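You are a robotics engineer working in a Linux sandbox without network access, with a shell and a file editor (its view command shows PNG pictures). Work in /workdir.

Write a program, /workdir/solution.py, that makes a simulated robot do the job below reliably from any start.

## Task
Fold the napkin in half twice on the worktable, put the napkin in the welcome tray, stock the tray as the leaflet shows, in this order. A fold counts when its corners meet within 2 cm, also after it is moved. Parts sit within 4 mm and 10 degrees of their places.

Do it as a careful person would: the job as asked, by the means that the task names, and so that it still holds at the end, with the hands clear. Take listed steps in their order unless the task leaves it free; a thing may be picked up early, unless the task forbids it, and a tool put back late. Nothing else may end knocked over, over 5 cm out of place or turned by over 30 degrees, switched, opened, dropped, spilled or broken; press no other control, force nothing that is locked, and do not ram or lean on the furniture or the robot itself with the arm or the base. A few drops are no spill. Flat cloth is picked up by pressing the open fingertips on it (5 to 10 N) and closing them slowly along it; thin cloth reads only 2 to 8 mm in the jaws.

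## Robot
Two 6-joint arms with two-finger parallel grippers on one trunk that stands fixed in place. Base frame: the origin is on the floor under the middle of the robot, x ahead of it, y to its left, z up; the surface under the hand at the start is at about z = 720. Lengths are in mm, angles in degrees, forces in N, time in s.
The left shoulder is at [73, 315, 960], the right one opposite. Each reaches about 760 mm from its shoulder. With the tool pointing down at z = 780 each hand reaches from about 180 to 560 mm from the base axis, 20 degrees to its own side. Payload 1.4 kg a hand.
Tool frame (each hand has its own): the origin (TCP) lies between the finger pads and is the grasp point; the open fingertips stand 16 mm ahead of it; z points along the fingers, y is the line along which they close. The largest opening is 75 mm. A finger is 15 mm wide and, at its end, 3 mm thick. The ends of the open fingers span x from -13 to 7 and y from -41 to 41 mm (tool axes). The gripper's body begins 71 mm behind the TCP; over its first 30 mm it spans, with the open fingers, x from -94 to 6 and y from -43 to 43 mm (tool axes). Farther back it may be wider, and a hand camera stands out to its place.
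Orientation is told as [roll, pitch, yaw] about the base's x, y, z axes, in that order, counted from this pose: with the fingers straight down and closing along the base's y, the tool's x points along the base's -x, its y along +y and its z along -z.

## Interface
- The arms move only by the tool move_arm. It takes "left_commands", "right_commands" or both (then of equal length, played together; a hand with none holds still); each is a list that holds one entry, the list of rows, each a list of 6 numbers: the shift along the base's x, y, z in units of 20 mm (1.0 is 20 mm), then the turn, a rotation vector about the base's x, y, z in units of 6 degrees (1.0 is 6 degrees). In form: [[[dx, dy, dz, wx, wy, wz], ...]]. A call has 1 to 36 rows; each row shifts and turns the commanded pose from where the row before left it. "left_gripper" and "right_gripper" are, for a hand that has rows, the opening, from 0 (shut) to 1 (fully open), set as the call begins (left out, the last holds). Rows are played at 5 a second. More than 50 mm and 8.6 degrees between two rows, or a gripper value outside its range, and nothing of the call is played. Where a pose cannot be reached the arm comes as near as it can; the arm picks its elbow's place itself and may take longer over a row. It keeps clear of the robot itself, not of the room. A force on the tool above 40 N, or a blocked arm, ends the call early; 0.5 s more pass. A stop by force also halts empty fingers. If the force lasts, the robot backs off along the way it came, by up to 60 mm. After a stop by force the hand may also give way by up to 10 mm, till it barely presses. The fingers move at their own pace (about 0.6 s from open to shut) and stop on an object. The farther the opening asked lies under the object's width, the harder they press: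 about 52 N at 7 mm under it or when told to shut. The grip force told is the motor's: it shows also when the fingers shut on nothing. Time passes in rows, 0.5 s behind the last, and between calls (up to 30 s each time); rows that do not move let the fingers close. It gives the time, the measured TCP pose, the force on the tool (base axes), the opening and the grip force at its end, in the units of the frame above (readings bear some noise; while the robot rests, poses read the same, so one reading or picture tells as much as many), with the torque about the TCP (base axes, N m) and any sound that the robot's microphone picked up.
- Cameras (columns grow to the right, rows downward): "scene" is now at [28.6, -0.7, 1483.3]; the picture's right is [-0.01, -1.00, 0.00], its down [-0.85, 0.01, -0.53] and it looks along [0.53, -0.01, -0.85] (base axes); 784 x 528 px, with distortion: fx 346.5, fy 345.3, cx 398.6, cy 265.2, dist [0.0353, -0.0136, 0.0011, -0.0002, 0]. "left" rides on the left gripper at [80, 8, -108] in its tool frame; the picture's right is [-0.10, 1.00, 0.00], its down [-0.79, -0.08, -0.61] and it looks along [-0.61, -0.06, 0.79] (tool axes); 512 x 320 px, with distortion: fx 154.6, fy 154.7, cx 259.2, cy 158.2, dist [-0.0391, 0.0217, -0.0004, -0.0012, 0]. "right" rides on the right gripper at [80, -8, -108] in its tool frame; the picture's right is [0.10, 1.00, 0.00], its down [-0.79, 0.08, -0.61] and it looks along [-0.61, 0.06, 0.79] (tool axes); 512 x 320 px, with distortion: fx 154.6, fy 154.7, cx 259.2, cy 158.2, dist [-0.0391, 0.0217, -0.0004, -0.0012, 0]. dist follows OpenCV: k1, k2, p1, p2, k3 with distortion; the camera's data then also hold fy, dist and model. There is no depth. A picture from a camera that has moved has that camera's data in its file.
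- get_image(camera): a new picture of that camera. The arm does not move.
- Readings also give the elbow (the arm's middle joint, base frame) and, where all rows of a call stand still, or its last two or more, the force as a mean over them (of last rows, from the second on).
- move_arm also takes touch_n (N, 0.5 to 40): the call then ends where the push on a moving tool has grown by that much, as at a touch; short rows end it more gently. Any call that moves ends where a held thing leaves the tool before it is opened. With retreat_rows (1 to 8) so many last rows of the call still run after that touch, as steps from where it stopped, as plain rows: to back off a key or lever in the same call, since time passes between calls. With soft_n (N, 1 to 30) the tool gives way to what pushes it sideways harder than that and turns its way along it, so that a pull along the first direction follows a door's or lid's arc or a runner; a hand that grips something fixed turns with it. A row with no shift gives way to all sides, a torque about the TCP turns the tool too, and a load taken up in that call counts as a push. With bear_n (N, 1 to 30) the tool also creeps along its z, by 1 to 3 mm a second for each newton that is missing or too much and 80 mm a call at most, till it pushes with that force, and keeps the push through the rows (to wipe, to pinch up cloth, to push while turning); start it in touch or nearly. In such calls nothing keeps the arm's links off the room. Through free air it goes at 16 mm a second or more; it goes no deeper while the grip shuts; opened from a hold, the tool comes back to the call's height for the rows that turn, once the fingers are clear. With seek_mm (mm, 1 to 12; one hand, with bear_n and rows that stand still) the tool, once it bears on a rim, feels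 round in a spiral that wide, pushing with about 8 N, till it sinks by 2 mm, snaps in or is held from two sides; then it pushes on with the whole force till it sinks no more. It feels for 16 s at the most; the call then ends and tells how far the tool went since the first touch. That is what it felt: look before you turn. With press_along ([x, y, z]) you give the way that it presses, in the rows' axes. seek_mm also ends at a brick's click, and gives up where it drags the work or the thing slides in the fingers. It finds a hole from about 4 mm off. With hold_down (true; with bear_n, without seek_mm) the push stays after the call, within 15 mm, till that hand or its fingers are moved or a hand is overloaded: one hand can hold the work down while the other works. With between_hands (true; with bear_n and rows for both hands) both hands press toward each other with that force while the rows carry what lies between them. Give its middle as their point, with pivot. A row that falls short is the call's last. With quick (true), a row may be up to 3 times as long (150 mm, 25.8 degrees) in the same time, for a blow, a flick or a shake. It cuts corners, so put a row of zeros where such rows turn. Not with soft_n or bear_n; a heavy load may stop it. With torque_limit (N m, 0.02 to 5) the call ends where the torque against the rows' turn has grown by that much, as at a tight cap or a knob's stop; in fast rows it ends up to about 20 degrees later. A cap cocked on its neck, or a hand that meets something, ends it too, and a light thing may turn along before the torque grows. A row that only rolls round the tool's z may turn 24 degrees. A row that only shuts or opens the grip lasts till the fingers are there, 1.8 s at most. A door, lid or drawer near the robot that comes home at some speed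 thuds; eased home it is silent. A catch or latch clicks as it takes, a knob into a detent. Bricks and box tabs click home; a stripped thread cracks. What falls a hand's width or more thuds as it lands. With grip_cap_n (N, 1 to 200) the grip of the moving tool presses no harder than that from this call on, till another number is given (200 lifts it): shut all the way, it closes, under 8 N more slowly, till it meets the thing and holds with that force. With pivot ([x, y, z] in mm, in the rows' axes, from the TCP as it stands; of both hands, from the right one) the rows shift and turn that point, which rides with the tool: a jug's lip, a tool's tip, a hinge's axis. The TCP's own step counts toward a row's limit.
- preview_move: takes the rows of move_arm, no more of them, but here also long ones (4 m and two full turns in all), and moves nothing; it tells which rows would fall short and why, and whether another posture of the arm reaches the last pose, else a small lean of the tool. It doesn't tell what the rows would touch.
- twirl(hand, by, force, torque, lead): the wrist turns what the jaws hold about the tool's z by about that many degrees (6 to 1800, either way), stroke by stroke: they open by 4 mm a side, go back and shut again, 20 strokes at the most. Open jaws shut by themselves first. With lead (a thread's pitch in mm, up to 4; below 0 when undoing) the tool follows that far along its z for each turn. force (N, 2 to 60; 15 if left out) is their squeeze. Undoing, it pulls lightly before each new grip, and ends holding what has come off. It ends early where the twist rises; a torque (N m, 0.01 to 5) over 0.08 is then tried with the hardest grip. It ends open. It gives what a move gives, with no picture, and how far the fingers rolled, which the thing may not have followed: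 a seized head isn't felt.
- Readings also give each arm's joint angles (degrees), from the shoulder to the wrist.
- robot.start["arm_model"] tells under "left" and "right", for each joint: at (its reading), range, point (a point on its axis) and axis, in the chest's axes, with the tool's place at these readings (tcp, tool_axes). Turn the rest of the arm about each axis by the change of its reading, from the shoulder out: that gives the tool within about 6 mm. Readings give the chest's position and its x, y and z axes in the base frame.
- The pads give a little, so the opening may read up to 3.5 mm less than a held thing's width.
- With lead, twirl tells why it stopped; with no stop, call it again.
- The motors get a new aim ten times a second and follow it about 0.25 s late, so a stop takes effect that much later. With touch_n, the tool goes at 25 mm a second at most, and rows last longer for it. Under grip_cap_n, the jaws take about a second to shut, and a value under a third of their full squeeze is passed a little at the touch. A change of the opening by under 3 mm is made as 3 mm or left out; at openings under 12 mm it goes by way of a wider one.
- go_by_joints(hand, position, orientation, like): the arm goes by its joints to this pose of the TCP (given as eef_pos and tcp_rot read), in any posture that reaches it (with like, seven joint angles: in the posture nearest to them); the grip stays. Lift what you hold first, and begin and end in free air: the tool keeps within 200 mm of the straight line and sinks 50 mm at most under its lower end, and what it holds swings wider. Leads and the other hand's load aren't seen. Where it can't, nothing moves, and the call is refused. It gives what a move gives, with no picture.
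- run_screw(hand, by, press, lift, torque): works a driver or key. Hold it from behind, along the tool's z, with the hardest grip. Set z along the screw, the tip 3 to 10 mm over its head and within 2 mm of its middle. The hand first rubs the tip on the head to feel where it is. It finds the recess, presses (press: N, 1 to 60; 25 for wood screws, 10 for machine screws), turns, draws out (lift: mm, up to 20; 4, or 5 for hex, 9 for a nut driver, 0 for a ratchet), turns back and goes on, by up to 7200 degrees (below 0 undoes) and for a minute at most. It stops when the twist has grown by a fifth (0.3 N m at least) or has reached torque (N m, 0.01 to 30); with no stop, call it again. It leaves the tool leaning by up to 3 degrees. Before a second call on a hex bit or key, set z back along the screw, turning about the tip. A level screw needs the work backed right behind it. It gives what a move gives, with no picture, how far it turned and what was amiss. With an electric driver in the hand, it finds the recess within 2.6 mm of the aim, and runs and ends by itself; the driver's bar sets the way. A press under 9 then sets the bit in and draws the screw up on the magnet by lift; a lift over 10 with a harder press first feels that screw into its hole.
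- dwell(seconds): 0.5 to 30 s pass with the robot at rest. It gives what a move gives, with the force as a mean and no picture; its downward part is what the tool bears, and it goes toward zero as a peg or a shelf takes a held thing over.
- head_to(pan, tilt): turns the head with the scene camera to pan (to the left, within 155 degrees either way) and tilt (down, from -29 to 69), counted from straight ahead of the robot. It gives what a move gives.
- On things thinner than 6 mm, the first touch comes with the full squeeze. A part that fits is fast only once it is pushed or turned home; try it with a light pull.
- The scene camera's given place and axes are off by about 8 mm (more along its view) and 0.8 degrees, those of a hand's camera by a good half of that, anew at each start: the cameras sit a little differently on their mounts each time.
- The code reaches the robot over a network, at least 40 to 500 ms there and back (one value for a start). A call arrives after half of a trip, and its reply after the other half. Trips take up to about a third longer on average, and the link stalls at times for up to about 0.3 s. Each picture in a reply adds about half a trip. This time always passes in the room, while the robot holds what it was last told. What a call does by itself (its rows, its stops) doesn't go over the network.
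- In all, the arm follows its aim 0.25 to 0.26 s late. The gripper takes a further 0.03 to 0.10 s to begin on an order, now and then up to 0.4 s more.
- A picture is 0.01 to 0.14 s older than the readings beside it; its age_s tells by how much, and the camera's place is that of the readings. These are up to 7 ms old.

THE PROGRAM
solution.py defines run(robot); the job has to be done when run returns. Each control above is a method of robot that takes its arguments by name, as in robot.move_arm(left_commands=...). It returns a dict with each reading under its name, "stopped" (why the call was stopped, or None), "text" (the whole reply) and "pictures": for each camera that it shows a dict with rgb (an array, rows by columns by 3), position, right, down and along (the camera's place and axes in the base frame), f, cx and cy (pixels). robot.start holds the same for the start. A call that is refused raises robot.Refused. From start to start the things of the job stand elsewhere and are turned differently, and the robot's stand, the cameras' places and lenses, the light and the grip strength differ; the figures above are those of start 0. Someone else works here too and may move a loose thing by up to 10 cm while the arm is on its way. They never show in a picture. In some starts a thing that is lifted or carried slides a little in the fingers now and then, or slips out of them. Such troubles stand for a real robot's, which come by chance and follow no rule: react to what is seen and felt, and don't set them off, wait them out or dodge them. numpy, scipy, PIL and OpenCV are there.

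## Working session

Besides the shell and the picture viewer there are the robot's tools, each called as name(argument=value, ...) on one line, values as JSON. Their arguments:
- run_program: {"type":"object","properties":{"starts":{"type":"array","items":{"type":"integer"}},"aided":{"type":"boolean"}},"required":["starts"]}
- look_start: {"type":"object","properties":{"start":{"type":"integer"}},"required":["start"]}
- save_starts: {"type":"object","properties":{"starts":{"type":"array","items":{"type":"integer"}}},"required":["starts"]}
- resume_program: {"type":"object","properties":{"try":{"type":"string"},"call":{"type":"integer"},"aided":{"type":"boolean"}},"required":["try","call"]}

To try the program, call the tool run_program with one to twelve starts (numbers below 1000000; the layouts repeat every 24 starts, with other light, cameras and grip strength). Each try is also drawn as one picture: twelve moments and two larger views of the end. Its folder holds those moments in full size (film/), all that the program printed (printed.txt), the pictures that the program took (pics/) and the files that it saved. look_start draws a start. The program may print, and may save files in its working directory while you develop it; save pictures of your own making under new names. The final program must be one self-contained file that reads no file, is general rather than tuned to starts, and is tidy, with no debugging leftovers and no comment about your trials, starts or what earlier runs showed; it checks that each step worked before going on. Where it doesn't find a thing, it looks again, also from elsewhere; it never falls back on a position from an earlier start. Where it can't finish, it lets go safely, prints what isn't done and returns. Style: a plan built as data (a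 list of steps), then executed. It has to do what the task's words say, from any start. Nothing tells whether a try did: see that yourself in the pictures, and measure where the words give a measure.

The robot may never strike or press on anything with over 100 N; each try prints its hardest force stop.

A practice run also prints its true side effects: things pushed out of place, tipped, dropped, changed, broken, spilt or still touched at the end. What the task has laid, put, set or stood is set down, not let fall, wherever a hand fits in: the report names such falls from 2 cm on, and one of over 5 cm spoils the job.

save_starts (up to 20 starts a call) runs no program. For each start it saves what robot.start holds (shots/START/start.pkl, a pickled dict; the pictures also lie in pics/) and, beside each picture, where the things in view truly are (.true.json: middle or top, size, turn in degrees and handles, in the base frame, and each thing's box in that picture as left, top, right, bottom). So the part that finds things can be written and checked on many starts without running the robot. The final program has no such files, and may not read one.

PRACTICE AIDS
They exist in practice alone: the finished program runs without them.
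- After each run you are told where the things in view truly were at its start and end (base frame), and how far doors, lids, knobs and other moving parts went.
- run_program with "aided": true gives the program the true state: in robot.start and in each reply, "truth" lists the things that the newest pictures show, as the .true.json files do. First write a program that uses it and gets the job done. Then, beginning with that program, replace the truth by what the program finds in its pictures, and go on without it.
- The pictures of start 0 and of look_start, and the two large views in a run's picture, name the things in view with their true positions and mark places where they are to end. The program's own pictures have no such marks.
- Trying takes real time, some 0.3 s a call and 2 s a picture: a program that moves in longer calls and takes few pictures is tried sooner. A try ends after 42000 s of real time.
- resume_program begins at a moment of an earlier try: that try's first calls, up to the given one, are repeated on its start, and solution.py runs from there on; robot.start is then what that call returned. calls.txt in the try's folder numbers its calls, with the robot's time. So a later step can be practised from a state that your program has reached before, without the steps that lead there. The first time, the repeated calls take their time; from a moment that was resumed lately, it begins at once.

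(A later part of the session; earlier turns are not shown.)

```bash
cd /workdir/dev; sed -n 1,270p src/m_napkin.py
```

```text
# ---------------------------------------------------------------- handling the napkin

HALF = NAPKIN / 2
RIDGE_INSET = 17.0
P = dict(op1=44, f1=8, side1=1, f2=18, op2=44, at=0.5, bias=0, knee=0.72, inset=45, depth=30, cap=8, low=14, roll=0, back=28, dip=60, roll1=20, fs=10, wipe=1, ins_open=36, ins_closed=16, depth2=30, ahead2=26, hem=45, high=100, press2=8, reach=95, rollb=0, m=2, insf=16, insc=18, opf=72, opc=72, ff=20, fc=16, dsw=24, leans=(-25,41))


@dataclass
class Pinch:
    """Where the fingertips meet the cloth, and the hand's yaw, opening and lean there."""
    point: np.ndarray
    yaw: float
    opening: float = 50.0
    lean: float = 0.0
    cost: float = 0.0
    press: float = 8.0
    squeeze: float = 60.0

    @property
    def pose(self):
        return by_nib(self.point, tool(self.yaw, self.lean))


@dataclass
class Lay:
    """A planned lift of the napkin through the stops of `rise`, and its way down through the points of `slope`.

    A stop gives, for each hand, the point of its nib and its orientation. `across` points from the right hand to the left.
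    """
    pinches: dict
    rise: list
    across: np.ndarray
    widest: float
    slope: list
    rolls: tuple = (0,) * 12

    def stop(self, middle, span, roll=0.0):
        return {arm: (middle + arm.side * span / 2 * self.across, turn(np.radians(roll) * Y) @ R) for arm, (_, R) in self.rise[-1].items()}

    def descent(self, span):
        return [self.stop(point, span, roll) for point, roll in zip(self.slope, self.rolls)]


def slope(start, end, hanging):
    """The way down for cloth that hangs this far under the fingers, so that it trails behind them from its first touch."""
    return [start + (end - start) * t + height * Z
            for t, height in ((0, hanging + 45), (0, hanging + 15), (0.42, P['knee'] * hanging), (0.88, 0.1 * hanging + 4), (1, 6))]


class ClothWork(Worker):
    """Pinching, hanging and laying cloth."""

    grips = ()
    failures = ()

    def see_cloth(self):
        self.park()
        view = self.overview()
        self.table.add(view, self.covered)
        uv = view.project(self.table.points)
        cloth = find_cloth(view, self.table, grow(hidden(view, self.table, self.things()), 1))
        wood = grow(bare_wood(sample(view.rgb.astype(np.float32), uv), view.shows(uv)), 2)
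        self.free = (wood | grow(cloth.mask, 5)) & ~self.covered
        return cloth

    def is_free(self, middle, way, long, wide, spare=4):
        d = (self.table.points[::3, ::3] - middle) @ np.array([way, np.cross(Z, way)]).T
        inside = (np.abs(d) < [long / 2, wide / 2]).all(-1)
        return (inside & ~self.free[::3, ::3]).sum() < spare

    def pinch_options(self, arm, wish, spread, leans):
        """Pinches like the wished one that an arm can make with both fingertips on the table, each with the arm's shape."""
        options, out = [], bearing(wish.point - arm.chain.base)
        for change, flip in itertools.product(range(-spread, spread + 1, 10), (0, 180)):
            yaw, last = out + wrap(wish.yaw + change + flip - out), None
            for lean in sorted(leans, key=abs) if abs(yaw - out) < (90 if spread > 20 else 130) else []:
                if spread > 20 and last is not None and lean < last + 15:
                    continue
                cost = (change / (5 + spread / 4)) ** 2 + (lean / 35) ** 2 + (lean / 36) ** 6 + (abs(yaw - out) / 100) ** 4
                pinch = replace(wish, yaw=yaw, lean=lean, cost=cost)
                q = arm.joints(shifted(pinch.pose, -8 * Z), margin=9)
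                if q is not None and clearance(arm.shape(q, wish.opening), self.solids()) > 5 and self.can_rise(arm, pinch.pose):
                    last = lean
                    options.append((pinch, arm.shape(q, wish.opening)))
        return options

    def can_rise(self, arm, pose):
        try:
            return all(self.leaned(arm, nib_of(pose) + by * Z, pose[1], 7.0) for by in (70, 170))
        except Trouble:
            return False

    def choose_pinches(self, wishes, spread, leans=range(-25, 41, 5)):
        """The best pinches like the wished ones that the hands can make together."""
        if sum(arm.side * wish.point[1] for arm, wish in wishes.items()) < -40 and len(wishes) > 1:
            return None
        options = [self.pinch_options(arm, wish, spread, leans) for arm, wish in wishes.items()]
        best, least = None, np.inf
        for choice in sorted(itertools.product(*options), key=lambda c: sum(pinch.cost for pinch, _ in c)):
            pinches, shapes = zip(*choice)
            cost = sum(pinch.cost for pinch in pinches)
            if cost > least:
                break
            gap = gap_between(*shapes) if len(shapes) > 1 else np.inf
            cost += 0.2 * max(ARM_GAP + 12 - gap, 0)
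            if gap > ARM_GAP and cost < least:
                best, least = dict(zip(wishes, pinches)), cost
        return best

    def holding(self, stop, margins=(11.0,)):
        """Poses for a stop, leaned as reach and room need it."""
        for margin, gap, least in itertools.product(margins, (ARM_GAP + 10, ARM_GAP), (-30, 10, 20, 30, 40)):
            try:
                poses = {arm: self.leaned(arm, point, R, margin, least, margin) for arm, (point, R) in stop.items()}
            except Trouble:
                continue
            if self.gap(poses, 5) > gap - 11 + margin:
                return poses
        raise Trouble('the hands cannot hold the napkin there')

    def carry(self, stops, **options):
        poses = [self.holding(stop, (11.0, 7.0, 3.0)) for stop in stops]
        self.body.move({arm: [p[arm] for p in poses] for arm in stops[0]}, **options)

    def approach(self, pinches):
        """Brings open fingertips to just above the cloth. Returns the poses in which they will touch it."""
        self.travel({arm: self.raised(arm, pinch.pose, 70) for arm, pinch in pinches.items()},
                    {arm: pinch.opening for arm, pinch in pinches.items()})
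        for arm in pinches:
            self.look(arm)
        poses = {arm: self.leaned(arm, pinch.point, pinch.pose[1], 6.0) for arm, pinch in pinches.items()}
        hover = {arm: shifted(pose, 12 * Z) for arm, pose in poses.items()}
        self.body.move({arm: [pose] for arm, pose in hover.items()}, pace=18)
        self.body.settle(hover, within=1.2, rounds=3, degrees=1.0)
        return poses

    def pinch(self, pinches, lift=25.0):
        """Presses open fingertips on the cloth, shuts them and lifts. A light press takes the upper layer, a firm one all."""
        poses, like = self.approach(pinches), next(iter(pinches.values()))
        self.body.move({arm: [shifted(pose, -2 * Z)] for arm, pose in poses.items()}, pace=8, rest=3, push={arm: -pinch.press * Z for arm, pinch in pinches.items()}, pressing=True)
        HOOK('pressed', poses)
        for _ in range(2):
            if not self.body.grip({arm: 0 for arm in poses}, rows=9, grip_cap_n=like.squeeze)['stopped']:
                break
        HOOK('shut')
        self.body.move({arm: [self.raised(arm, pose, lift)] for arm, pose in poses.items()}, pace=15)
        HOOK('lifted')
        self.check_held(poses)

    @staticmethod
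    def holds_cloth(arm):
        return 0.3 < arm.opening < 24 and arm.squeeze > 1

    def check_held(self, arms):
        if not all(map(self.holds_cloth, arms)):
            raise Trouble('the napkin is not in the fingers')

    def let_go(self, arms, opening=30):
        if arms:
            self.grips = [nib_of(arm.pose) for arm in arms]
            self.body.grip({arm: max(opening, arm.opening) for arm in arms}, rows=3)
            self.body.move({arm: [self.raised(arm, arm.pose, 35), self.raised(arm, shifted(arm.pose, 20 * arm.side * Y), 70)]
                            for arm in arms}, pace=20, rest=0)

    def stretch(self, lay):
        """Moves the hands apart till the cloth between them is taut. Returns how far apart they are."""
        def span():
            return (nib_of(self.left.pose) - nib_of(self.right.pose)) @ lay.across

        top = np.mean([point for point, _ in lay.rise[-1].values()], axis=0)
        while span() < lay.widest - 6:
            before, step = span(), min(lay.widest / 8, lay.widest - span())
            self.carry([lay.stop(top, before + step)], pace=10, pressing=True)
            self.check_held(self.arms)
            if span() < before + 0.5 * step:
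                break
        return span()

    def plan_lay(self, pinches, slope, across, widest=0.0, follow=None, rolls=(0,) * 12):
        """How to lift the napkin and draw it down a slope, with the hands abreast along `across`.

        The hands turn by the share `follow` of the cloth's turn; without it they turn as suits their reach.
        """
        middle = np.mean([pinch.point for pinch in pinches.values()], axis=0)
        top = at_height((middle + slope[0]) / 2, slope[0][2])
        line = sum(arm.side * (pinch.point - middle) for arm, pinch in pinches.items())
        spin = wrap(bearing(across) - bearing(line)) if widest else 0.0
        span = widest and np.clip(0.95 * norm(line), min(160, widest - 8), widest - 8)
        for share in (follow,) if follow else (1.0, 0.6, 0.2):
            rise = [{} for _ in range(4)]
            for arm, pinch in pinches.items():
                yaw, lean = pinch.yaw + share * spin, pinch.lean
                if not follow:
                    yaw, lean = -arm.side * share * np.clip(-arm.side * (pinch.yaw + spin), -35, 110), 0
                for stop, t, up in zip(rise, (0.1, 0.4, 0.7, 1), (0.45, 0.75, 0.9, 1)):
                    aside = arm.side * (norm(line) + t * (span - norm(line))) / 2 * heading(bearing(line) + t * spin)
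                    stop[arm] = (middle + (top - middle) * [t, t, up] + aside,
                                 tool(pinch.yaw + t * (yaw - pinch.yaw), pinch.lean + t * (lean - pinch.lean)))
            lay = Lay(pinches, rise, heading(bearing(line) + spin), widest, slope, rolls)
            try:
                for stop in [stop for apart in {span, widest} for stop in lay.descent(apart)[::-1] + [lay.stop(top, apart)]] + rise:
                    self.holding(stop)
                return lay
            except Trouble:
                continue
        return None

    def lay(self, lay, finish=None):
        """Takes hold of the napkin, hangs it and lays it down again. `finish` goes on from there before the hands let go."""
        HOOK('plan', lay.pinches)
        arms = list(lay.pinches)
        try:
            self.pinch(lay.pinches)
            self.carry(lay.rise, pace=28)
            self.check_held(arms)
            span = self.stretch(lay) - lay.widest / 80 if lay.widest else 0
            self.carry(lay.descent(span)[:1], pace=22, rest=3, loaded=True)
            self.check_held(arms)
            HOOK('hang')
            self.carry(lay.descent(span)[1:], pace=18, loaded=True)
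            if finish:
                finish(lay, span)
            HOOK('down')
            self.failures = ()
        except Trouble:
            self.failures += (lay.pinches,)
            self.sink([arm for arm in arms if self.holds_cloth(arm)])
            raise
        finally:
            self.let_go([arm for arm in arms if arm.opening < 20 or nib_of(arm.pose)[2] < TABLE_Z + 40])

    def sink(self, arms):
        """Takes hands that still hold cloth down to the middle of the free table, if they can get there."""
        try:
            if arms and max(nib_of(arm.pose)[2] for arm in arms) > TABLE_Z + 45:
                place, middle = self.free_places()[0], np.mean([nib_of(arm.pose) for arm in arms], axis=0)
                self.carry([{arm: (at_height(place + nib_of(arm.pose) - middle, z), arm.pose[1]) for arm in arms}
                            for z in (middle[2], TABLE_Z + 20)], pace=25, loaded=True)
        except Trouble:
            pass

    def free_places(self):
        """Middles of free patches of table for the open napkin, the roomiest and handiest first."""
        wish, found = np.array([self.table.low[0] + 168, 0, TABLE_Z]), []
        taken = np.pad(~self.free, 1, constant_values=True).astype(np.float32)
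        for spare in (120, 100, 80, 60, 40, 20, 0, -20, -40):
            cells = ((NAPKIN + np.array([spare, min(spare, 30)])) / CELL).astype(int)
            blocked = cv2.boxFilter(taken, -1, tuple(cells), normalize=False, borderType=cv2.BORDER_REPLICATE)[1:-1, 1:-1]
            places = self.table.points[blocked < 25]
            if len(places):
                cost = np.linalg.norm((places - wish) * [3, 1, 1], axis=1) - spare - min(spare, 40)
                found.append((cost.min(), places[cost.argmin()]))
        if not found:
            raise Trouble('there is no room for the napkin on the table')
        return [place for _, place in sorted(found, key=lambda f: f[0])]


class NapkinWork(ClothWork):
    """Spreading and folding the napkin."""

    def long_slope(self, end, way, length):
        """A slope that starts as far back as there is room."""
        room = end[0] - max(self.table.low[0] - 45, 185) if way[0] > 0 else self.table.low[0] + 345 - end[0]
        start = end - way * min(room / abs(way[0]), 1.4 * length)
        return [start + (length + 60) * Z, start + (length + 15) * Z, (start + end) / 2 + (length / 2 + 10) * Z, end + 5 * Z]

    def was_held(self, bend):
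        return any(norm(flat(bend.point - grip)) < 80 for grip in self.grips)

    def two_hand_spreads(self, cloth):
```

```bash
cd /workdir/dev; sed -n 271,533p src/m_napkin.py
```

```text
        """Lays that take the napkin by the ends of a hem and draw it out with that hem in front."""
        choices = []
        for merit, start, end in cloth.hems()[:8] if cloth.area > 0.3 * NAPKIN ** 2 else cloth.far_sides():
            if min(start.hold[0][0], end.hold[0][0]) > self.table.low[0] + 15:
                merit -= 250 * (self.was_held(start) and self.was_held(end))
                for side, bends in ((1, (end, start)), (-1, (start, end))):
                    spin = abs(wrap(90 * side - bearing(end.point - start.point)))
                    if spin < 125:
                        choices.append((merit - 0.2 * spin + 25 * side, side, bends))
        ways = [(merit, side, {arm: Pinch(*bend.hold) for arm, bend in zip(self.arms, bends)}, 80, NAPKIN - 8, None) for merit, side, bends in choices]
        ways += [(merit + 60, side, self.hem_sweeps(cloth, bends), 20, NAPKIN + 14 - 2 * P['inset'], 1.0) for merit, side, bends in choices
                 if P['inset'] and cloth.area > 0.62 * NAPKIN ** 2 and norm(bends[0].point - bends[1].point) > 225]
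        for _, side, wishes, spread, widest, follow in sorted(ways, key=lambda way: -way[0])[:14]:
            pinches = self.is_new(wishes) and self.choose_pinches(wishes, spread)
            for place, share in itertools.product(self.free_places()[:3], (follow, None) if follow else (None,)) if pinches else []:
                end = place + side * (HALF - 8) * X
                if P['wipe'] and side > 0:
                    yield self.plan_lay(pinches, self.over_edge(end, NAPKIN - 14, 130), Y, widest, share)
                yield self.plan_lay(pinches, self.long_slope(end, side * X, NAPKIN - 14), Y, widest, share)

    def hem_sweeps(self, cloth, bends):
        """Pinches that take a hem by its edge and leave the corners alone."""
        wishes = {}
        for arm, bend, other in zip(self.arms, bends, bends[::-1]):
            along = unit(other.point - bend.point)
            inward = np.cross(Z, along) * np.sign(np.cross(Z, along) @ (cloth.middle - bend.point))
            d = cloth.outline - bend.point - P['inset'] * along
            edge = cloth.outline[(np.abs(d @ along) + 0.1 * np.abs(d @ inward)).argmin()]
            wishes[arm] = Pinch(edge + (P['depth'] - 23) * inward, bearing(along), 46)
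        return wishes

    def is_new(self, wishes):
        """Whether these pinches differ from those that have failed since the napkin last moved."""
        return not any(failed.keys() == wishes.keys() and all(norm(failed[arm].point - wish.point) < 12 for arm, wish in wishes.items())
                       for failed in self.failures)

    def one_hand_spreads(self, cloth):
        """Lays that take the napkin by a sharp tip and draw it out along the diagonal."""
        bends = [bend for bend in cloth.bends() if bend.hold[0][0] > self.table.low[0] + 15]
        for bend in sorted(bends, key=lambda bend: bend.angle - 60 * cloth.squareness(bend) + 80 * self.was_held(bend))[:4]:
            for arm in sorted(self.arms, key=lambda arm: -arm.side * bend.point[1]):
                wishes = {arm: Pinch(*bend.hold)}
                pinches = self.is_new(wishes) and self.choose_pinches(wishes, 80)
                way = heading(45 * arm.side)
                for place in self.free_places()[:3] if pinches else []:
                    yield self.plan_lay(pinches, self.long_slope(place + 160 * way, way, 1.15 * NAPKIN), Y)

    def spread_once(self, cloth, one_hand=False):
        """Takes some of the folds out of the napkin by hanging it."""
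        two, one = self.two_hand_spreads(cloth), self.one_hand_spreads(cloth)
        self.lay(first(itertools.chain(one, two) if one_hand else itertools.chain(two, one), 'the napkin offers no place to take it by'))

    def in_order(self, cloth):
        """The napkin's corners, counter-clockwise, with the side that was last held between the second and the third."""
        corners = cloth.corners()
        k = np.linalg.norm((corners + np.roll(corners, -1, axis=0)) / 2 - np.mean(self.grips, axis=0), axis=1).argmin()
        return np.roll(corners, 1 - k, axis=0)

    def lies_open(self, cloth):
        a, b, c, d = self.in_order(cloth)
        return (cloth.area > 0.9 * NAPKIN ** 2 and abs(norm(a - d) - NAPKIN) < 10 and min(norm(b - a), norm(c - d)) > NAPKIN - 22
                and abs(unit(b - a + c - d)[0]) > 0.85)

    def over_edge(self, end, hanging, dip):
        """The way for hanging cloth down in front of the table and then over the edge, which strokes it flat."""
        near = self.table.low[0]
        x = max(near - P['back'], 200)
        return [np.array([x, end[1], TABLE_Z + z]) for x, z in
                ((x, hanging + 45), (x, hanging - dip), (near + 25, 0.6 * (hanging - dip)), (end[0] - 40, 16), (end[0], 6))]

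    def folds(self, wishes, wide, ahead):
        """Lays that take cloth by its middle line, so that its halves hang side by side."""
        near, points = self.table.low[0], [wish.point for wish in wishes]
        for arms in [self.arms] if len(wishes) > 1 else [self.arms[1:], self.arms[:1]]:
            pinches = self.choose_pinches(dict(zip(arms, sorted(wishes, key=lambda wish: -wish.point[1]))), 0, range(*(P['leans'] if wide < NAPKIN else (-25, 41)), 5))
            for spare, y in itertools.product((60, 30, 10), sorted(range(-160, 161, 20), key=abs)) if pinches else ():
                if self.is_free(np.array([near + ahead / 2 + 8, y, TABLE_Z]), X, ahead, wide + spare):
                    for rolls in ((0, 0, 0, P['roll1'], P['roll1']), (0, 30, 30, 20, 20)):
                        yield self.plan_lay(pinches, self.over_edge(np.array([near + ahead, y, TABLE_Z]), HALF - 10, P['dip']), Y,
                                            (len(wishes) > 1) * (norm(points[0] - points[-1]) + 10), 1.0, rolls)

    def end_sweeps(self, closed, free, inward):
        """Pinches that take both layers at the end of the strip that runs from its closed to its free corner."""
        along = unit(free - closed)
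        wishes = [Pinch(corner + inset * along + (P['depth2'] - 23) * inward, bearing(along), 46, press=P['press2'])
                  for corner, inset in ((closed, P['ins_closed']), (free, -P['ins_open']))]
        return self.choose_pinches(dict(zip(self.arms, wishes[::1 if np.cross(along, inward)[2] > 0 else -1])), 10, range(25, 46, 5))

    def swivels(self, middle, closed):
        """Ways for both hands to turn the strip under their fingertips, so that one end points at the robot."""
        choices = []
        for angle, way, x, y in itertools.product((45, 60, 75, 90), (1, -1), range(165, 211, 15), range(-140, 141, 20)):
            place, spin = np.array([self.table.low[0] + x, y, TABLE_Z]), wrap(way * angle - bearing(closed))
            choices.append((norm(place - middle) + 3 * (90 - angle) + 0.5 * abs(spin) + 0.5 * abs(y) + x, place, spin, way))
        for _, place, spin, way in sorted(choices, key=lambda choice: choice[0]):
            stops = [(middle + t * (place - middle), bearing(closed) + t * spin) for t in np.linspace(0, 1, 7)]
            if all(self.is_free(point, heading(yaw), HALF + 12, NAPKIN + 12) for point, yaw in stops[:1:-1]):
                across, inward = HALF / 2 * heading(stops[-1][1]), heading(stops[-1][1] - 90 * way)
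                if self.end_sweeps(place - HALF * inward + across, place - HALF * inward - across, inward):
                    yield self.presses(stops)

    def presses(self, stops):
        """The hands' ways for moving the strip through stops of its middle and its heading."""
        ways = {}
        for arm in self.arms:
            points = [point + arm.side * (P['reach'] + 0.5 * k) * heading(yaw + 90) for k, (point, yaw) in enumerate(stops)]
            start = bearing(points[3] - arm.chain.base) - stops[3][1]
            for lean in (0, 10, 20, 30, 40):
                way = [Pinch(point, start + yaw, 20, lean) for point, (_, yaw) in zip(points, stops)]
                if all(self.can_press(arm, pinch) for pinch in way[::-1]):
                    ways[arm] = way
                    break
            else:
                return None
        apart = all(self.gap({arm: way[k].pose for arm, way in ways.items()}, 20) > ARM_GAP for k in range(len(stops)))
        return ways if apart else None

    def can_press(self, arm, pinch):
        q = arm.joints(shifted(pinch.pose, -8 * Z), margin=9)
        return q is not None and clearance(arm.shape(q, pinch.opening), self.solids()) > 5

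    def swivel(self, cloth):
        a, b, c, d = self.in_order(cloth)
        ways = first(self.swivels(cloth.middle, np.cross(unit(c - b + d - a), Z)), 'there is no room to turn the napkin')
        HOOK('plan', {arm: way[0] for arm, way in ways.items()})
        poses = self.approach({arm: way[0] for arm, way in ways.items()})
        self.body.move({arm: [pose] for arm, pose in poses.items()}, pace=8, rest=3, push={arm: -P['fs'] * Z for arm in ways}, pressing=True)
        self.body.move({arm: [pinch.pose for pinch in way[1:]] for arm, way in ways.items()}, pace=14, bear=-P['fs'] * Z)
        self.let_go(self.arms, 20)
        way = ways[self.left]
        self.grips = [np.mean(self.grips, axis=0) + turn(np.radians(way[-1].yaw - way[0].yaw) * Z) @ ((b + c) / 2 - cloth.middle)]

    def fold_once(self, cloth):
        a, b, c, d = self.in_order(cloth)
        ends = cloth.on_border([a + HALF * unit(b - a), d + HALF * unit(c - d)], unit(b - a + c - d))
        HOOK('ends', ends)
        along = unit(ends[1] - ends[0])
        wishes = [Pinch(end + RIDGE_INSET * way, bearing(along), P['op1'], press=P['f1']) for end, way in zip(ends, (along, -along))]
        self.lay(first(self.folds(wishes, NAPKIN, 235), 'there is no room to fold the napkin'))

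    @staticmethod
    def way_back(hem, inward):
        """The way that lays the hanging half of the strip on the lying one, whose hem passes this point."""
        return [hem + along * inward + height * Z for along, height in ((146, 112), (85, 68), (45, 28), (P['ahead2'], 10))]

    def turn_back(self, lay, span, hem, free_side):
        """Looks where the end of the strip has come to lie and lays the held end on it."""
        beyond = self.table.points[..., 0] > hem[0] + 85
        view = self.overview()
        right, far_right, far_left, left = find_cloth(view, self.table, beyond | grow(hidden(view, self.table, self.things()), 1)).corners()
        inward = unit(far_right - right + far_left - left)
        across = np.cross(Z, inward)
        HOOK('end', (right, left, inward))
        middle = (left if free_side > 0 else right) - free_side * (P['ins_open'] + span / 2) * across
        back = replace(lay, across=across, slope=self.way_back(middle, inward), rolls=(0, 0, P['rollb'], P['rollb'])).descent(span)
        self.carry(back, pace=16, loaded=True)
        self.body.settle(self.holding(back[-1], (11.0, 7.0, 3.0)), within=2.0, rounds=2, degrees=3.0)

    def fold_again(self, cloth):
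        if P['m'] == 3:
            return self.fold_back(cloth)
        a, b, c, d = self.in_order(cloth)
        closed, free = cloth.on_border([(b + c) / 2, (a + d) / 2], unit(c - b + d - a))
        HOOK('note', ('snap', [round(norm(p - q), 1) for p, q in zip((closed, free), [(b + c) / 2, (a + d) / 2])]))
        across = unit(free - closed)
        if P['m'] == 1:
            wishes = [Pinch(closed + P['at'] * (free - closed), bearing(across), P['opf'], press=P['ff'])]
        elif P['m'] == 2:
            wishes = [Pinch(closed + P['insc'] * across, bearing(across), P['opc'], press=P['fc']),
                      Pinch(free - P['insf'] * across, bearing(across), P['opf'], press=P['ff'])]
        else:
            wishes = [Pinch(closed + (P['dsw'] - 20) * across + P['bias'] * X, bearing(across) + 90, 40, press=P['fc']),
                      Pinch(free - (P['dsw'] - 20) * across + P['bias'] * X, bearing(across) + 90, 40, press=P['ff'])]
        self.lay(first(self.folds(wishes, HALF, 210), 'there is no room to fold the napkin again'))

    def fold_back(self, cloth):
        """Hangs the strip by one end, draws the other end over the table's edge and lays the held end back on it."""
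        a, b, c, d = self.in_order(cloth)
        closed, free, inward = (b, a, unit(c - b + d - a)) if a[0] < d[0] else (c, d, unit(b - c + a - d))
        free_side = np.sign(np.cross(inward, free - closed)[2])
        pinches, near, hanging = self.end_sweeps(closed, free, inward), self.table.low[0], NAPKIN - 25
        for spare, y in itertools.product((60, 30, 10), sorted(range(-160, 161, 20), key=abs)) if pinches else ():
            if self.is_free(np.array([near + 120, y, TABLE_Z]), X, 220, HALF + spare):
                hem = np.array([near + P['hem'], y, TABLE_Z])
                way = self.over_edge(hem, hanging, 130)[:2] + [hem + 220 * X + P['high'] * Z]
                points = [pinch.point for pinch in pinches.values()]
                lay = self.plan_lay(pinches, way + self.way_back(hem, X), Y, norm(points[0] - points[1]) + 10, 1.0)
                if lay:
                    return self.lay(replace(lay, slope=way), lambda lay, span: self.turn_back(lay, span, hem, free_side))
        raise Trouble('there is no room to fold the napkin again')

    def unfold_strip(self, cloth):
        """Takes the upper layer by its hem and draws the napkin out again."""
        a, b, c, d = self.in_order(cloth)
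        inward = unit(b - a + c - d)
        for ends in sorted([(a, d), (d, a)], key=lambda ends: -ends[0][1]):
            along = unit(ends[1] - ends[0])
            side = np.sign(np.cross(along, inward)[2]) * -1
            pinches = self.choose_pinches({arm: Pinch(end + 24 * way + 28 * inward, bearing(along), 36)
                                           for arm, end, way in zip(self.arms, ends, (along, -along))}, 20)
            for place in self.free_places()[:3] if pinches else []:
                yield self.plan_lay(pinches, self.long_slope(place + side * (HALF - 8) * X, side * X, NAPKIN - 14), Y, NAPKIN - 8)

    def unfold_by(self, point):
        """Takes the upper layer at a point and hangs the napkin from there."""
        for arm in sorted(self.arms, key=lambda arm: -arm.side * point[1]):
            pinches = self.choose_pinches({arm: Pinch(point, 0, 34)}, 80)
            way = heading(45 * arm.side)
            for place in self.free_places()[:3] if pinches else []:
                yield self.plan_lay(pinches, self.long_slope(place + 160 * way, way, 1.2 * NAPKIN), Y)

    def drag_way(self, pinch, middle, tray, way):
        """The stops that draw the folded napkin over the rim, so that it enters the tray along `way`."""
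        start, end = pinch.point, tray.bed + 52 * way
        knee = tray.bed - min(190, 0.6 * norm(flat(tray.bed - start))) * way
        t = np.linspace(0, 1, 60)[:, None]
        curve = (1 - t) ** 3 * start + 3 * t * (1 - t) * knee + t ** 3 * end
        marks = np.r_[0, np.cumsum(np.linalg.norm(np.diff(curve, axis=0), axis=1))]
        stops, behind, yaw = [], middle, pinch.yaw
        for last, point in itertools.pairwise(resampled(curve, marks, np.linspace(0, marks[-1], int(marks[-1] / 30) + 2))):
            yaw += wrap(bearing(point - behind) - bearing(last - behind))
            behind = point - unit(flat(point - behind)) * 1.3 * norm(start - middle)
            near = Solid(tray.centre, tray.axes, np.r_[TRAY_HALF, 50]).distance(point)
            stops.append((at_height(point, np.interp(near, [25, 90], [RIM_Z + 14, TABLE_Z + P['low']])), yaw))
        return stops + [(at_height(end + 6 * way, BED_Z + 8), yaw)]

    def put_in_tray(self, cloth, tray):
        """Takes the folded napkin by the middle of its last fold and draws it into the tray."""
        arm, (a, b, c, d) = self.right, self.in_order(cloth)
        along = unit(c - b)
        inward = np.cross(Z, along)
        wish = Pinch((b + c) / 2 + 8 * inward, bearing(along), 48, press=12, squeeze=P['cap'])
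        choices = []
        for (pinch, _), k in itertools.product(self.pinch_options(arm, wish, 10, range(0, 41, 5)), range(4)):
            way = heading(tray.yaw + 90 * k)
            veer = abs(wrap(bearing(way) - bearing(tray.bed - pinch.point)))
            if veer < 75:
                choices.append((pinch.cost + (veer / 40) ** 2 + (wrap(bearing(way) - bearing(-inward)) / 70) ** 2, pinch, way))
        for _, pinch, way in sorted(choices, key=lambda choice: choice[0]):
            stops = self.drag_way(pinch, cloth.middle, tray, way)
            for follow, roll in itertools.product((1.0, 0.7), (20, 0)):
                plan = [{arm: (point, turn(np.radians(roll) * max(0, (i + 4 - len(stops)) / 3) * np.cross(Z, way))
                               @ tool(pinch.yaw + follow * (yaw - pinch.yaw), pinch.lean * max(1 - i / 4, 0)))}
                        for i, (point, yaw) in enumerate(stops)]
                try:
                    for stop in plan:
                        self.holding(stop, (7.0,))
                except Trouble:
                    continue
                HOOK('plan', {arm: pinch})
                HOOK('note', ('drag', round(bearing(way)), follow, roll, round(stops[-1][1] - pinch.yaw)))
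                try:
                    self.pinch({arm: pinch}, P['low'])
                    self.carry(plan[:len(plan) // 3], pace=14, loaded=True)
                    HOOK('hang')
                    self.carry(plan[len(plan) // 3:], pace=14, loaded=True)
                    HOOK('down')
                finally:
                    self.let_go([arm], 26)
                return
        raise Trouble('the tray is out of reach')

HOOK=lambda *a: None
```

```bash
cd /workdir/dev; cat hs.py lab.py p_lab5.py p_r1.py build.py; cat t61.py
```

```text
"""dev harness: logging wrappers round the built module"""
import sys,pickle,time,os,traceback
sys.path.insert(0,'/workdir/dev')
import sol
from sol import *
np.set_printoptions(precision=1,suppress=True,linewidth=200)
_F=None; STATE=dict(n=0,t=0,truth=None,t0=time.time(),pics=[])
def log(*a):
    global _F
    if _F is None: _F=open('log.txt','w')
    _F.write(f"[{STATE['n']} {STATE['t']:.0f}s {time.time()-STATE['t0']:.0f}r] "+' '.join(str(x) for x in a)+'\n');_F.flush()
_call=Body.call
def call(self,control,**k):
    r=_call(self,control,**k); STATE['n']+=1; STATE['t']=r.get('time_s',STATE['t'])
    if r.get('truth') is not None: STATE['truth']=r['truth']
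    if control!='preview_move':
      for l in r['text'].split('\n'):
        if any(w in l for w in('reach','sound','touch','left the','slip','heard')): log('   !',l[:160])
    if r['stopped']: log('   stopped',r['stopped'])
    return r
Body.call=call
def truth(name):
    T=[t for t in STATE['truth'] or [] if t['name']==name and 'centre' in t]
    return T[0] if T else None
def ypl(R):
    a=Rotation.from_matrix(R@DOWN.T).as_euler('xyz',degrees=True); return np.array([a[2],-a[1],a[0]])
def keep(view,tag,**k):
    STATE['pics'].append(dict(n=STATE['n'],view=view,tag=tag,truth=STATE['truth'],**k))
_look=Body.look
def look(self,arm,*a,**k):
    v=_look(self,arm,*a,**k); fit,w,g,sp=self.last_fit
    log(f'  look {arm.name} fit {fit:.2f} innov',w.p-g.p,np.degrees(turn_of(w.R@g.R.T)),'resid',w.p-v.p,'at',arm.pose[0],ypl(arm.pose[1]),'mount',arm.mount,f'{arm.tip_match:.2f}')
    keep(v,arm.name,pose=arm.pose,read=arm.read,opening=arm.opening,fit=fit,raw=w)
    return v
Body.look=look
def dump(): pickle.dump(STATE['pics'],open('pics.pkl','wb'))
def guarded(f):
    def run(robot):
        if 'arm_model' not in robot.start:
            pass
        try: f(robot)
        except Exception: log(traceback.format_exc()); print('EXC',traceback.format_exc()[-300:])
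        finally: dump()
    return run

def setup(robot):
    """aided dev start: park, level, map in the true frame"""
    b=Body(robot)
    b.play({a:a.along_joints(a.joints(park(a))) for a in b.arms}); b.call('head_to',pan=0,tilt=58)
    head,mid=level_on_table(b.picture('scene'))
    off=flat(mid-[t for t in STATE['truth'] if t['name']=='worktable'][0]['top'][:2]); log('map off',off)
    head=head.moved(-off); M=TableMap(mid-off[:2])
    t=truth('welcome tray'); d=(M.points-t['centre'])@turn(np.radians(t['yaw'])*Z)
    cov=(abs(d[...,0])<140)&(abs(d[...,1])<200); M.add(head,cov)
    return b,head,M,cov
def park(a): return np.array([150,a.side*555,1000.]),tool(a.side*70,10)
def startno(): return int(os.getcwd().split('start')[-1])

def tsolids():
    if STATE.get('sid') is not STATE['all']: STATE['sid']=STATE['all']; STATE['sol']=_tsolids()
    return STATE['sol']
def _tsolids():
    out=[]
    for t in STATE['all']:
        if 'centre' in t and 'size' in t and t['name']!='napkin':
            R=turn(np.radians(t['yaw'])*Z); h=np.array(t['size'])/2; c=np.array(t['centre'])
            if t.get('tilt',0)>45: h=np.array([h[2],h[2],h[0]]) if 'flask' not in t['name'] else np.array([45,45,20])
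            if t['name']=='welcome tray': out+=Tray(c,t['yaw']).solids(); continue
            if 'leaflet' in t['name']: out.append(Solid(c+[50,0,0],R,h-[0,50,0])); continue
            out.append(Solid(c,R,h))
    return out
def aided(cls,robot):
    class W(cls):
        def things(s): return tsolids()
    globals()['W']=W; W.__qualname__='W'; W.__module__='hs'
    w=W(robot); w.park(); w.body.call('head_to',pan=0,tilt=58)
    head,mid=level_on_table(w.body.picture('scene')); STATE['all']=STATE['truth']
    off=flat(mid-[t for t in STATE['truth'] if t['name']=='worktable'][0]['top'][:2]); log('map off',off)
    w.head=head.moved(-off); w.table=M=TableMap(mid-off[:2])
    t=truth('welcome tray'); d=(M.points-t['centre'])@turn(np.radians(t['yaw'])*Z)
    w.covered=(abs(d[...,0])<122)&(abs(d[...,1])<186); M.add(w.head,w.covered)
    w.N=N=np.array(truth('napkin')['centre'])
    for d,z,yaw in [((-90,135),900,25),((-40,135),890,-10),((-100,125),800,-20)]:
        w.travel({a:w.leaned(a,at_height(N+[d[0],a.side*d[1],0],z),tool(-a.side*yaw)) for a in w.arms})
        for a in w.arms: w.look(a)
    return w
def save(w,name):
    r=w.body.robot; w.body.robot=None; pickle.dump((w.__dict__,STATE['all']),open(name+'.pkl','wb')); w.body.robot=r; log('SAVED',name,'after call',STATE['n'])
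def resumed(cls,robot,path):
    class W(cls):
        def things(s): return tsolids()
    w=W.__new__(W); w.__dict__,STATE['all']=pickle.load(open(path,'rb')); w.body.robot=robot; return w
def nap(tag=''):
    t=truth('napkin')
    if t: log('NAP',tag,t['top_z'],t['lies_open'],np.array(t['own_corners']).astype(int).tolist())
    return t
if hasattr(sol,'Worker'):
    _ov=Worker.overview
    def ov(s):
        v=_ov(s); keep(v,'scene'); nap(); return v
    Worker.overview=ov
    _gr=Body.grip
    def gr(s,o,*a,**k):
        r=_gr(s,o,*a,**k); log('  grip',*[f'{x.name} {x.opening} {x.squeeze}N nib {nib_of(x.pose)} {ypl(x.pose[1])} F {x.force}' for x in o]); return r
    Body.grip=gr
def variant():
    L=open('/workdir/dev/variants.txt').read().strip().split('\n'); open('/workdir/dev/variants.txt','w').write('\n'.join(L[1:])); log('VARIANT',L[0]); return eval(L[0])
def OC(): return np.array(truth('napkin')['own_corners'],float)
def gaps():
    oc=OC(); return [round(norm(oc[i]-oc[j])) for i,j in ((0,1),(2,3),(1,2),(3,0),(0,2),(1,3))]
def hooks(w):
    def hook(tag,pinches=None):
        if tag=='plan':
            STATE['pics'][-1]['poses']=[p.pose for p in pinches.values()]; log('PLAN',[(p.point.round(),round(p.yaw),p.lean) for p in pinches.values()]); return
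        log('  ',tag,*[f'{a.name[0]} open {a.opening} nib {nib_of(a.pose)}' for a in w.arms])
        if tag in('hang','over','down'): w.overview(); STATE['pics'][-1]['tag']=tag
        if tag in ('hang',):
            for a in w.arms:
                if a.opening<74 or nib_of(a.pose)[2]<740: keep(w.body.picture(a.name),'h'+tag)
    sol.HOOK=hook
def see(w,tag):
    c=w.see_cloth(); STATE['pics'][-1]['cloth']=c; log('SEE',tag,'area',round(c.area/NAPKIN**2,2),'sides',c.sides().round(),'true',truth('napkin')['lies_open'],gaps(),OC()[:,2]-720); return c
def ccw():
    oc=OC(); oc[:,2]=720; return oc[np.argsort([bearing(p-oc.mean(0)) for p in oc])]

def ttray():
    t=[t for t in STATE['all'] if t['name']=='welcome tray' and 'centre' in t][0]; return Tray(np.array(t['centre']),t['yaw'])
def old_resumed(cls,robot,path,start):
    w=resumed(cls,robot,path); s=pickle.load(open(f'/workdir/shots/{start}/start.pkl','rb'))
    for a in w.arms:
        a.chain=Chain(s['arm_model'][a.name],np.array(s['chest position'])); a.weights=None
    w.body.call('dwell',seconds=.5); return w
import sys; sys.path.insert(0,'/workdir/dev')
from hs import *
from p_lab4 import look_at,closeups,from_tray
def intool(w,tag,pics=False):
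    w.overview(); STATE['pics'][-1].update(tag='hang' if tag!='shut' else 'x',stage=2); oc=OC(); o=[]
    for x in STATE['P']:
        n=nib_of(x.pose); near=np.linalg.norm(oc-n,axis=1)<(75 if tag!='down' else 70); o.append(f'{x.name[0]} nib {n.round()} ypl {ypl(x.pose[1]).round()} op {x.opening} '+' '.join(f'{k}:{((oc[k]-n)@x.pose[1]).round()}' for k in np.flatnonzero(near)))
        if pics: keep(x.view_from(x.pose,w.body.picture(x.name)),'lifted',pose=x.pose)
    log(' TOOL',tag,gaps(),*o)
def hk(w):
    def hook(tag,a=None):
        if tag=='plan':
            STATE['pics'][-1].update(poses=[p.pose for p in a.values()],P=dict(P),pinches=list(a.values())); log('PLAN',[(p.point.round(),round(p.yaw),p.lean,p.opening) for p in a.values()]); STATE['P']=a; return
        if tag=='note': log('NOTE',a); return
        if tag=='ends': STATE['pics'][-1]['ends']=a; return
        if tag=='end': STATE['pics'][-1].update(tag='hang',stage=2); log('END',a[0][:2],a[1][:2],round(bearing(a[2])),'true',OC().round().tolist(),gaps()); return
        if tag in('pressed','lifted'): log('  ',tag,*[f'{x.name[0]} open {x.opening} sq {x.squeeze} off {nib_of(x.pose)-p.point} F {x.force}' for x,p in STATE['P'].items()])
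        if w.stage==2 and tag in('shut','lifted','hang','down') and P['m']==3: intool(w,tag,tag in('hang','down')); return
        if w.stage==2 and tag=='lifted':
            for x in STATE['P']: keep(x.view_from(x.pose,w.body.picture(x.name)),'lifted',pose=x.pose)
        if w.stage in(1,2) and tag=='hang': w.overview(); STATE['pics'][-1].update(tag='hang',stage=w.stage); log(tag.upper(),w.stage,gaps(),OC().round().tolist())
    sol.HOOK=hook
import sys; sys.path.insert(0,'/workdir/dev')
from hs import *
from p_lab4 import look_at,closeups,from_tray
import random
def hk(w):
    def hook(tag,a=None):
        if tag=='plan':
            STATE['pics'][-1].update(poses=[p.pose for p in a.values()],P=dict(P),pinches=list(a.values())); log('PLAN',[(p.point.round(),round(p.yaw),p.lean,p.opening) for p in a.values()]); STATE['P']=a; return
        if tag=='note': log('NOTE',a); return
        if tag=='ends': STATE['pics'][-1]['ends']=a; return
        if tag in('pressed','lifted'): log('  ',tag,*[f'{x.name[0]} open {x.opening} sq {x.squeeze} off {nib_of(x.pose)-p.point} F {x.force}' for x,p in STATE['P'].items()])
        if tag=='lifted' and w.stage==2:
            for x in STATE['P']: keep(x.view_from(x.pose,w.body.picture(x.name)),'lifted',pose=x.pose)
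        if w.stage in(1,2) and tag in('hang',): w.overview(); STATE['pics'][-1].update(tag='hang',stage=w.stage); log('HANG',w.stage,gaps(),OC()[:,2]-720)
    sol.HOOK=hook
def late(): return time.time()-STATE['t0']>LIMIT
def ready(w,c):
    a,b,cc,d=w.in_order(c)
    return c.area>.86*NAPKIN**2 and abs(norm(a-d)-NAPKIN)<12 and min(norm(b-a),norm(cc-d))>NAPKIN-34 and abs(unit(b-a+cc-d)[0])>.85 and c.bluntness().max()<20
def cycle(w,rng):
    log('CYCLE'); w.stage=0; best=0; stale=0
    for i in range(12):
        c=look_at(w,'spread')
        if len(w.grips)==2 and ready(w,c): break
        if late(): return
        stale=0 if c.area>best+2500 or c.area>.7*NAPKIN**2 else stale+1; best=max(best,c.area); one=stale==3
        if one: best=0
        try: w.spread_once(c,one)
        except Trouble as e: log('TROUBLE',e,[a.opening for a in w.arms])
    else: return
    save(w,f'flat{STATE["n"]}'); w.stage=1; w.fold_once(c); c=look_at(w,'fold1')
    w.stage=0; w.swivel(c); c=look_at(w,'swivel')
    save(w,f'half{STATE["n"]}'); w.stage=2; w.fold_again(c); c=look_at(w,'fold2'); closeups(w,'packet')
    save(w,f'quarter{STATE["n"]}')
    if max(gaps())<27:
        w.stage=3; w.put_in_tray(c,ttray()); w.park(); w.overview(); STATE['pics'][-1].update(stage=3,what='tray')
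        log('SEE tray',gaps(),((OC()-ttray().bed)@ttray().axes).round().tolist()); w.stage=0; closeups(w,'intray')
        if time.time()-STATE['t0']<LIMIT-900: from_tray(w)
        else: return True
    elif time.time()-STATE['t0']<LIMIT-700:
        w.stage=0; m=OC().mean(0); w.lay(first(w.unfold_by(at_height(m+42*unit(flat(c.middle-m)),723)),'no unfold'))
    else: return True
LIMIT=2600
@guarded
def run(robot):
    w=aided(NapkinWork,robot); hk(w); n=startno(); rng=random.Random(n); k=n//24%4
    P.update([dict(op2=40,op2c=40,f2c=18),dict(op2=48,op2c=36,f2c=10),dict(hands2=1,op2=70),dict(op2=46,op2c=46,f2c=12)][k])
    while not late():
        try:
            if cycle(w,rng): break
        except Trouble as e: log('TROUBLE',e,[l.split('in ')[-1] for l in traceback.format_exc().split('\n') if 'File' in l][-4:])
        dump()
import sys; sys.path.insert(0,'/workdir/dev')
from hs import *
from lab import *
@guarded
def run(robot):
    V=variant(); P.update(V.get('P',{})); sol.ARM_GAP=V.get('gap',36.); w=resumed(NapkinWork,robot,'/workdir/runs/'+V['pkl']); hk(w); w.body.call('dwell',seconds=.5); w.stage=0
    c=look_at(w,'spread')
    for k,(tag,f) in enumerate((('fold1',w.fold_once),('swivel',w.swivel),('fold2',w.fold_again))):
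        if k<V.get('from',0): continue
        w.stage=[1,0,2][k]; f(c); c=look_at(w,tag); save(w,f'{tag}_{STATE["n"]}')
    if V.get('close'): closeups(w,'packet')
    if V.get('pat'):
        oc=OC(); k=oc[:,2].argmax(); A=w.right if oc[k,1]<oc[:,1].mean()+1e3 else w.left; p=at_height(oc[k]+6*unit(flat(c.middle-oc[k])),726); out=bearing(p-A.chain.base)
        STATE['P']=Q={A:Pinch(p,out,0,0)}; pose=w.approach(Q)[A]; w.body.move({A:[pose]},pace=8,rest=4,push={A:-8*Z},pressing=True); w.let_go([A],0); c=look_at(w,'pat')
    if max(gaps())<27 and V.get('carry',1):
        w.stage=0; w.put_in_tray(c,ttray()); w.park(); w.overview(); STATE['pics'][-1].update(stage=3,what='tray'); log('SEE tray',gaps())
import glob,sys
src='\n\n'.join(open(f).read() for f in sorted(glob.glob('/workdir/dev/src/*.py')))
open('/workdir/dev/sol.py','w').write(src)
if 'final' in sys.argv: open('/workdir/solution.py','w').write(src)
from mock import *
from vw import load,sheet
ims=[]
for r,poses in (('062_start288',{'left':([313,124,720],[-101,41,2]),'right':([305,54,726],[82,42,-3])}),):
    d,al=pickle.load(open('/workdir/runs/061_start288/swivel_16.pkl','rb')); p=[p for p in load(r) if p['tag']=='x'][0]; v=p['view']
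    im=cv2.resize(v.rgb,None,fx=2,fy=2,interpolation=cv2.INTER_CUBIC); raw=im.copy()
    for a in d['arms']:
        n,y=poses[a.name]; q=a.joints(by_nib(np.array(n,float),tool(*y))); print(a.name,np.degrees(q).round()); C,R=a.shape(q,2); P_=a.chain.frames(q)[2]
        for c,r_ in zip(C,R):
            if r_>11: cv2.circle(im,tuple((v.project(c)*2).astype(int)),int(r_*2*v.K[0,0]/((c-v.p)@v.R[:,2])),(0,255,0),1)
        for k,c in enumerate(P_): cv2.putText(im,str(k),tuple((v.project(c)*2).astype(int)),0,.6,(255,0,0),2)
    ims+=[im[350:1000,250:1400]]
sheet(ims,1); print(d['arms'][1].chain.P.round(),d['arms'][1].chain.p.round(),d['arms'][1].chain.A)
```

```bash
cd /workdir/dev; python t61.py | head -30; cat vw.py; cat mock.py; cat p_lab4.py | head -40
```

```text
left [ 21.  29. 140.  -1.  49. -77.]
right [ 51.  37. 127. -25.  72. -21.]
[[  60. -300.  919.]
 [  80. -300.  960.]
 [  80. -300. 1224.]
 [  20. -300. 1469.]
 [ -20. -300. 1543.]
 [  20. -300. 1543.]] [  64. -134. 1543.] [[ 0.  0.  1.]
 [ 0.  1.  0.]
 [ 0.  1.  0.]
 [ 0.  1. -0.]
 [ 1. -0. -0.]
 [ 0.  1. -0.]]
import sys,pickle,glob; sys.path.insert(0,'/workdir/dev')
from sol import *
def load(run): return pickle.load(open(glob.glob(f'/workdir/runs/{run}')[0]+'/pics.pkl','rb'))
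def tr(p,name):
    T=[t for t in p['truth'] or [] if t['name']==name and 'centre' in t]; return T[0] if T else None
def top(p,c,half=200,res=1.0,z=722,label='',mark=True):
    s=np.arange(half,-half,-res); x,y=np.meshgrid(c[0]+s,c[1]+s,indexing='ij'); v=p['view']
    P=np.stack([x,y,np.full(x.shape,z)],-1); uv=v.project(P)
    im=cv2.remap(v.rgb,uv[...,0].astype('f4'),uv[...,1].astype('f4'),cv2.INTER_CUBIC)
    t=tr(p,'napkin')
    if t and mark:
        for i,k in enumerate(t['own_corners']):
            k=v.p+(np.array(k)-v.p)*(z-v.p[2])/(k[2]-v.p[2]); q=(int((c[1]+half-k[1])/res),int((c[0]+half-k[0])/res))
            cv2.circle(im,q,3,(0,0,255),-1); cv2.putText(im,str(i),(q[0]+5,q[1]),0,.5,(0,0,255),1)
    cv2.putText(im,label,(3,14),0,.5,(0,90,0),2); return im
def sheet(ims,cols,out='/workdir/dev/a.png'):
    h=max(i.shape[0] for i in ims);w=max(i.shape[1] for i in ims); W=np.zeros((h*((len(ims)+cols-1)//cols),w*cols,3),np.uint8)
    for k,i in enumerate(ims): W[k//cols*h:k//cols*h+i.shape[0],k%cols*w:k%cols*w+i.shape[1]]=i
    cv2.imwrite(out,W[...,::-1])
"""offline kinematic stand-in for the robot"""
import sys,json,pickle; sys.path.insert(0,'/workdir/dev')
import sol
from sol import *
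import hs
import traceback
NAMES=['finger']*2*len(FINGER)+['body']*9+['neck','m1','m2','wrist','rod','rod','cam']+['fore']*7
class Mock:
    class Refused(Exception): pass
    def __init__(s,n):
        s.start=pickle.load(open(f'/workdir/shots/{n%24}/start.pkl','rb')); s.arms={k:Arm(k,s.start) for k in('left','right')}
        s.cmd={k:a.read for k,a in s.arms.items()}; s.qc={k:a.q.copy() for k,a in s.arms.items()}; s.open={k:75. for k in s.arms}
        s.t=0; s.solids=lambda:[]; s.held=1.5; s.reset()
    def reset(s): s.gap=s.room=1e3; s.j3=1e3; s.short=0
    def reply(s,text=''):
        r=dict(stopped=None,text=text,time_s=s.t)
        for k,a in s.arms.items():
            p,R=a.chain.pose(a.q); y=hs.ypl(R); q=np.zeros(7); q[JOINTS]=np.degrees(a.q)
            r.update({k+'_eef_pos':p,k+'_tcp_rot':[y[2],-y[1],y[0]],k+'_joint angles':q,k+'_opening':s.open[k],k+'_finger_force':20,k+'_contact_force':[0,0,0]})
        return r
    def head_to(s,**k): return s.reply()
    def dwell(s,**k): return s.reply()
    def move_arm(s,**k):
        c0=dict(s.cmd); text=''; n=max(len(k.get(a+'_commands',[[]])[0]) for a in s.arms); assert 1<=n<=36; s.t+=n/5+.8
        for h in s.arms:
            if h+'_gripper' in k: s.open[h]=k[h+'_gripper']*75 or s.held
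        for i in range(n):
            for h,a in s.arms.items():
                if h+'_commands' not in k: continue
                r=np.array(k[h+'_commands'][0][i]); assert norm(r[:3])<=2.5 and norm(r[3:])<=8.6/6,r
                c=s.cmd[h]=s.cmd[h][0]+20*r[:3],turn(np.radians(6*r[3:]))@s.cmd[h][1]; q=a.chain.solve(c,0)
                if q is None: text='out of reach'; s.short+=1; s.short==1 and print('SHORT',h,i,n,np.degrees(s.qc[h]).round(),c[0].round(),hs.ypl(c[1]).round(),'belief err',s.w and [(x.chain.pose(x.q+x.lag)[0]-c0[h][0]).round() for x in s.w.arms if x.name==h],[f.name for f in traceback.extract_stack() if 'sol.py' in f.filename][-6:-2]); s.cmd[h]=a.chain.pose(s.qc[h]); continue
                s.qc[h]=q; a.q=np.clip(a.q,q-SLACK,q+SLACK); s.j3=min(s.j3,np.degrees(q[2]))
            S=[a.shape(a.q,s.open[h]) for h,a in s.arms.items()]; g=gap_between(*S); s.near(S)
            if g<s.gap: s.gap=g; a,b=S; D=np.linalg.norm(a[0][:,None]-b[0][None],axis=-1)-a[1][:,None]-b[1][None]; i_,j_=np.unravel_index(D.argmin(),D.shape); s.gapwhy=[NAMES[i_],NAMES[j_],a[0][i_].round()]+[f'{f.name}:{f.lineno}' for f in traceback.extract_stack()][-8:-4]
        return s.reply(text)
    def near(s,S):
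        for (c,r),h in zip(S,s.arms):
            for j,x in enumerate(s.solids()):
                d=x.distance(c+max(0,718-c[:,2].min())*Z)-r
                if d.min()<s.room:
                    s.room=d.min(); s.why=f"({h} {NAMES[d.argmin()]} vs {j}@{x.centre.round()} nib {nib_of(s.arms[h].chain.pose(s.arms[h].q)).round()} in {[f.name for f in traceback.extract_stack() if 'sol.py' in f.filename][-7:-3]})"
    def report(s):
        r=f'gap {s.gap:.0f} {s.gapwhy if s.gap<32 else ""} room {s.room:.0f} {s.why if s.room<4 else ""} j3 {s.j3:.0f} short {s.short} t {s.t:.0f}'; s.reset(); return r
def true_things(n):
    T=json.load(open(f'/workdir/shots/{n%24}/pics/000_scene.true.json')); return T if isinstance(T,list) else T['things']
def worker(cls,n,all_=None):
    hs.log=lambda *a:None
    m=Mock(n); hs.STATE['all']=T=all_ or true_things(n)
    class W(cls):
        def things(s): return hs.tsolids()
        def look(s,arm): pass
    w=W(m); w.table=TableMap(np.array([t for t in T if t['name']=='worktable'][0]['top'][:2])); m.solids=w.solids; m.w=w
    w.covered=np.zeros_like(w.table.known); return w,m
import sys; sys.path.insert(0,'/workdir/dev')
from hs import *
import random
def hk(w):
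    def hook(tag,a=None):
        if tag=='plan':
            STATE['pics'][-1].update(poses=[p.pose for p in a.values()],P=dict(P),pinches=list(a.values())); log('PLAN',[(p.point.round(),round(p.yaw),p.lean,p.opening) for p in a.values()]); STATE['P']=a; return
        if tag=='note': log('NOTE',a); return
        if tag=='ends': STATE['pics'][-1]['ends']=a; return
        if tag in('pressed','lifted'): log('  ',tag,*[f'{x.name[0]} open {x.opening} sq {x.squeeze} off {nib_of(x.pose)-p.point} F {x.force}' for x,p in STATE['P'].items()]); return
        if w.stage and tag in('hang',): w.overview(); STATE['pics'][-1].update(tag='hang',stage=w.stage); log('HANG',w.stage,gaps(),OC()[:,2]-720)
    sol.HOOK=hook
def look_at(w,tag):
    c=see(w,tag); STATE['pics'][-1].update(stage=w.stage,what=tag,grips=list(w.grips)); return c
def closeups(w,tag):
    m=OC().mean(0); A=w.left if tag=='packet' and m[1]>-60 else w.right; out=bearing(m-A.chain.base)
    for d in (-55,55):
        try:
            w.travel({A:w.leaned(A,at_height(m+15*heading(out+d),775),tool(out+d),6.0,room=8.0)},{A:75}); w.look(A); STATE['pics'][-1]['about']=tag
        except Trouble as e: log('closeup',e)
def from_tray(w):
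    A=w.right; oc=OC(); c=oc[oc[:,2].argmax()]; T=ttray(); p=at_height(c+36*unit(flat(T.bed-c)),729)
    for k in range(5):
        Q=w.choose_pinches({A:Pinch(p,bearing(p-A.chain.base),34,press=5)},80)
        if Q: break
        p=p+12*unit(flat(T.bed-p))
    way=heading(100); place=w.free_places()[0]; end=place+120*way; start=end-250*way
    w.lay(first([Q and w.plan_lay(Q,[start+380*Z,start+330*Z,(start+end)/2+160*Z,end+5*Z],Y)],'no way from tray'))
def late(): return time.time()-STATE['t0']>LIMIT
def ready(w,c):
    a,b,cc,d=w.in_order(c)
    return c.area>.86*NAPKIN**2 and abs(norm(a-d)-NAPKIN)<12 and min(norm(b-a),norm(cc-d))>NAPKIN-34 and abs(unit(b-a+cc-d)[0])>.85 and c.bluntness().max()<20
def cycle(w,rng):
    P.update(side1=rng.choice([1,1,-1]))
    log('CYCLE',P); w.stage=0; best=0; stale=0
    for i in range(10):
        c=look_at(w,'spread')
        if len(w.grips)==2 and ready(w,c): break
        if late(): return
        stale=0 if c.area>best+2500 or c.area>.7*NAPKIN**2 else stale+1; best=max(best,c.area); one=stale==3
```

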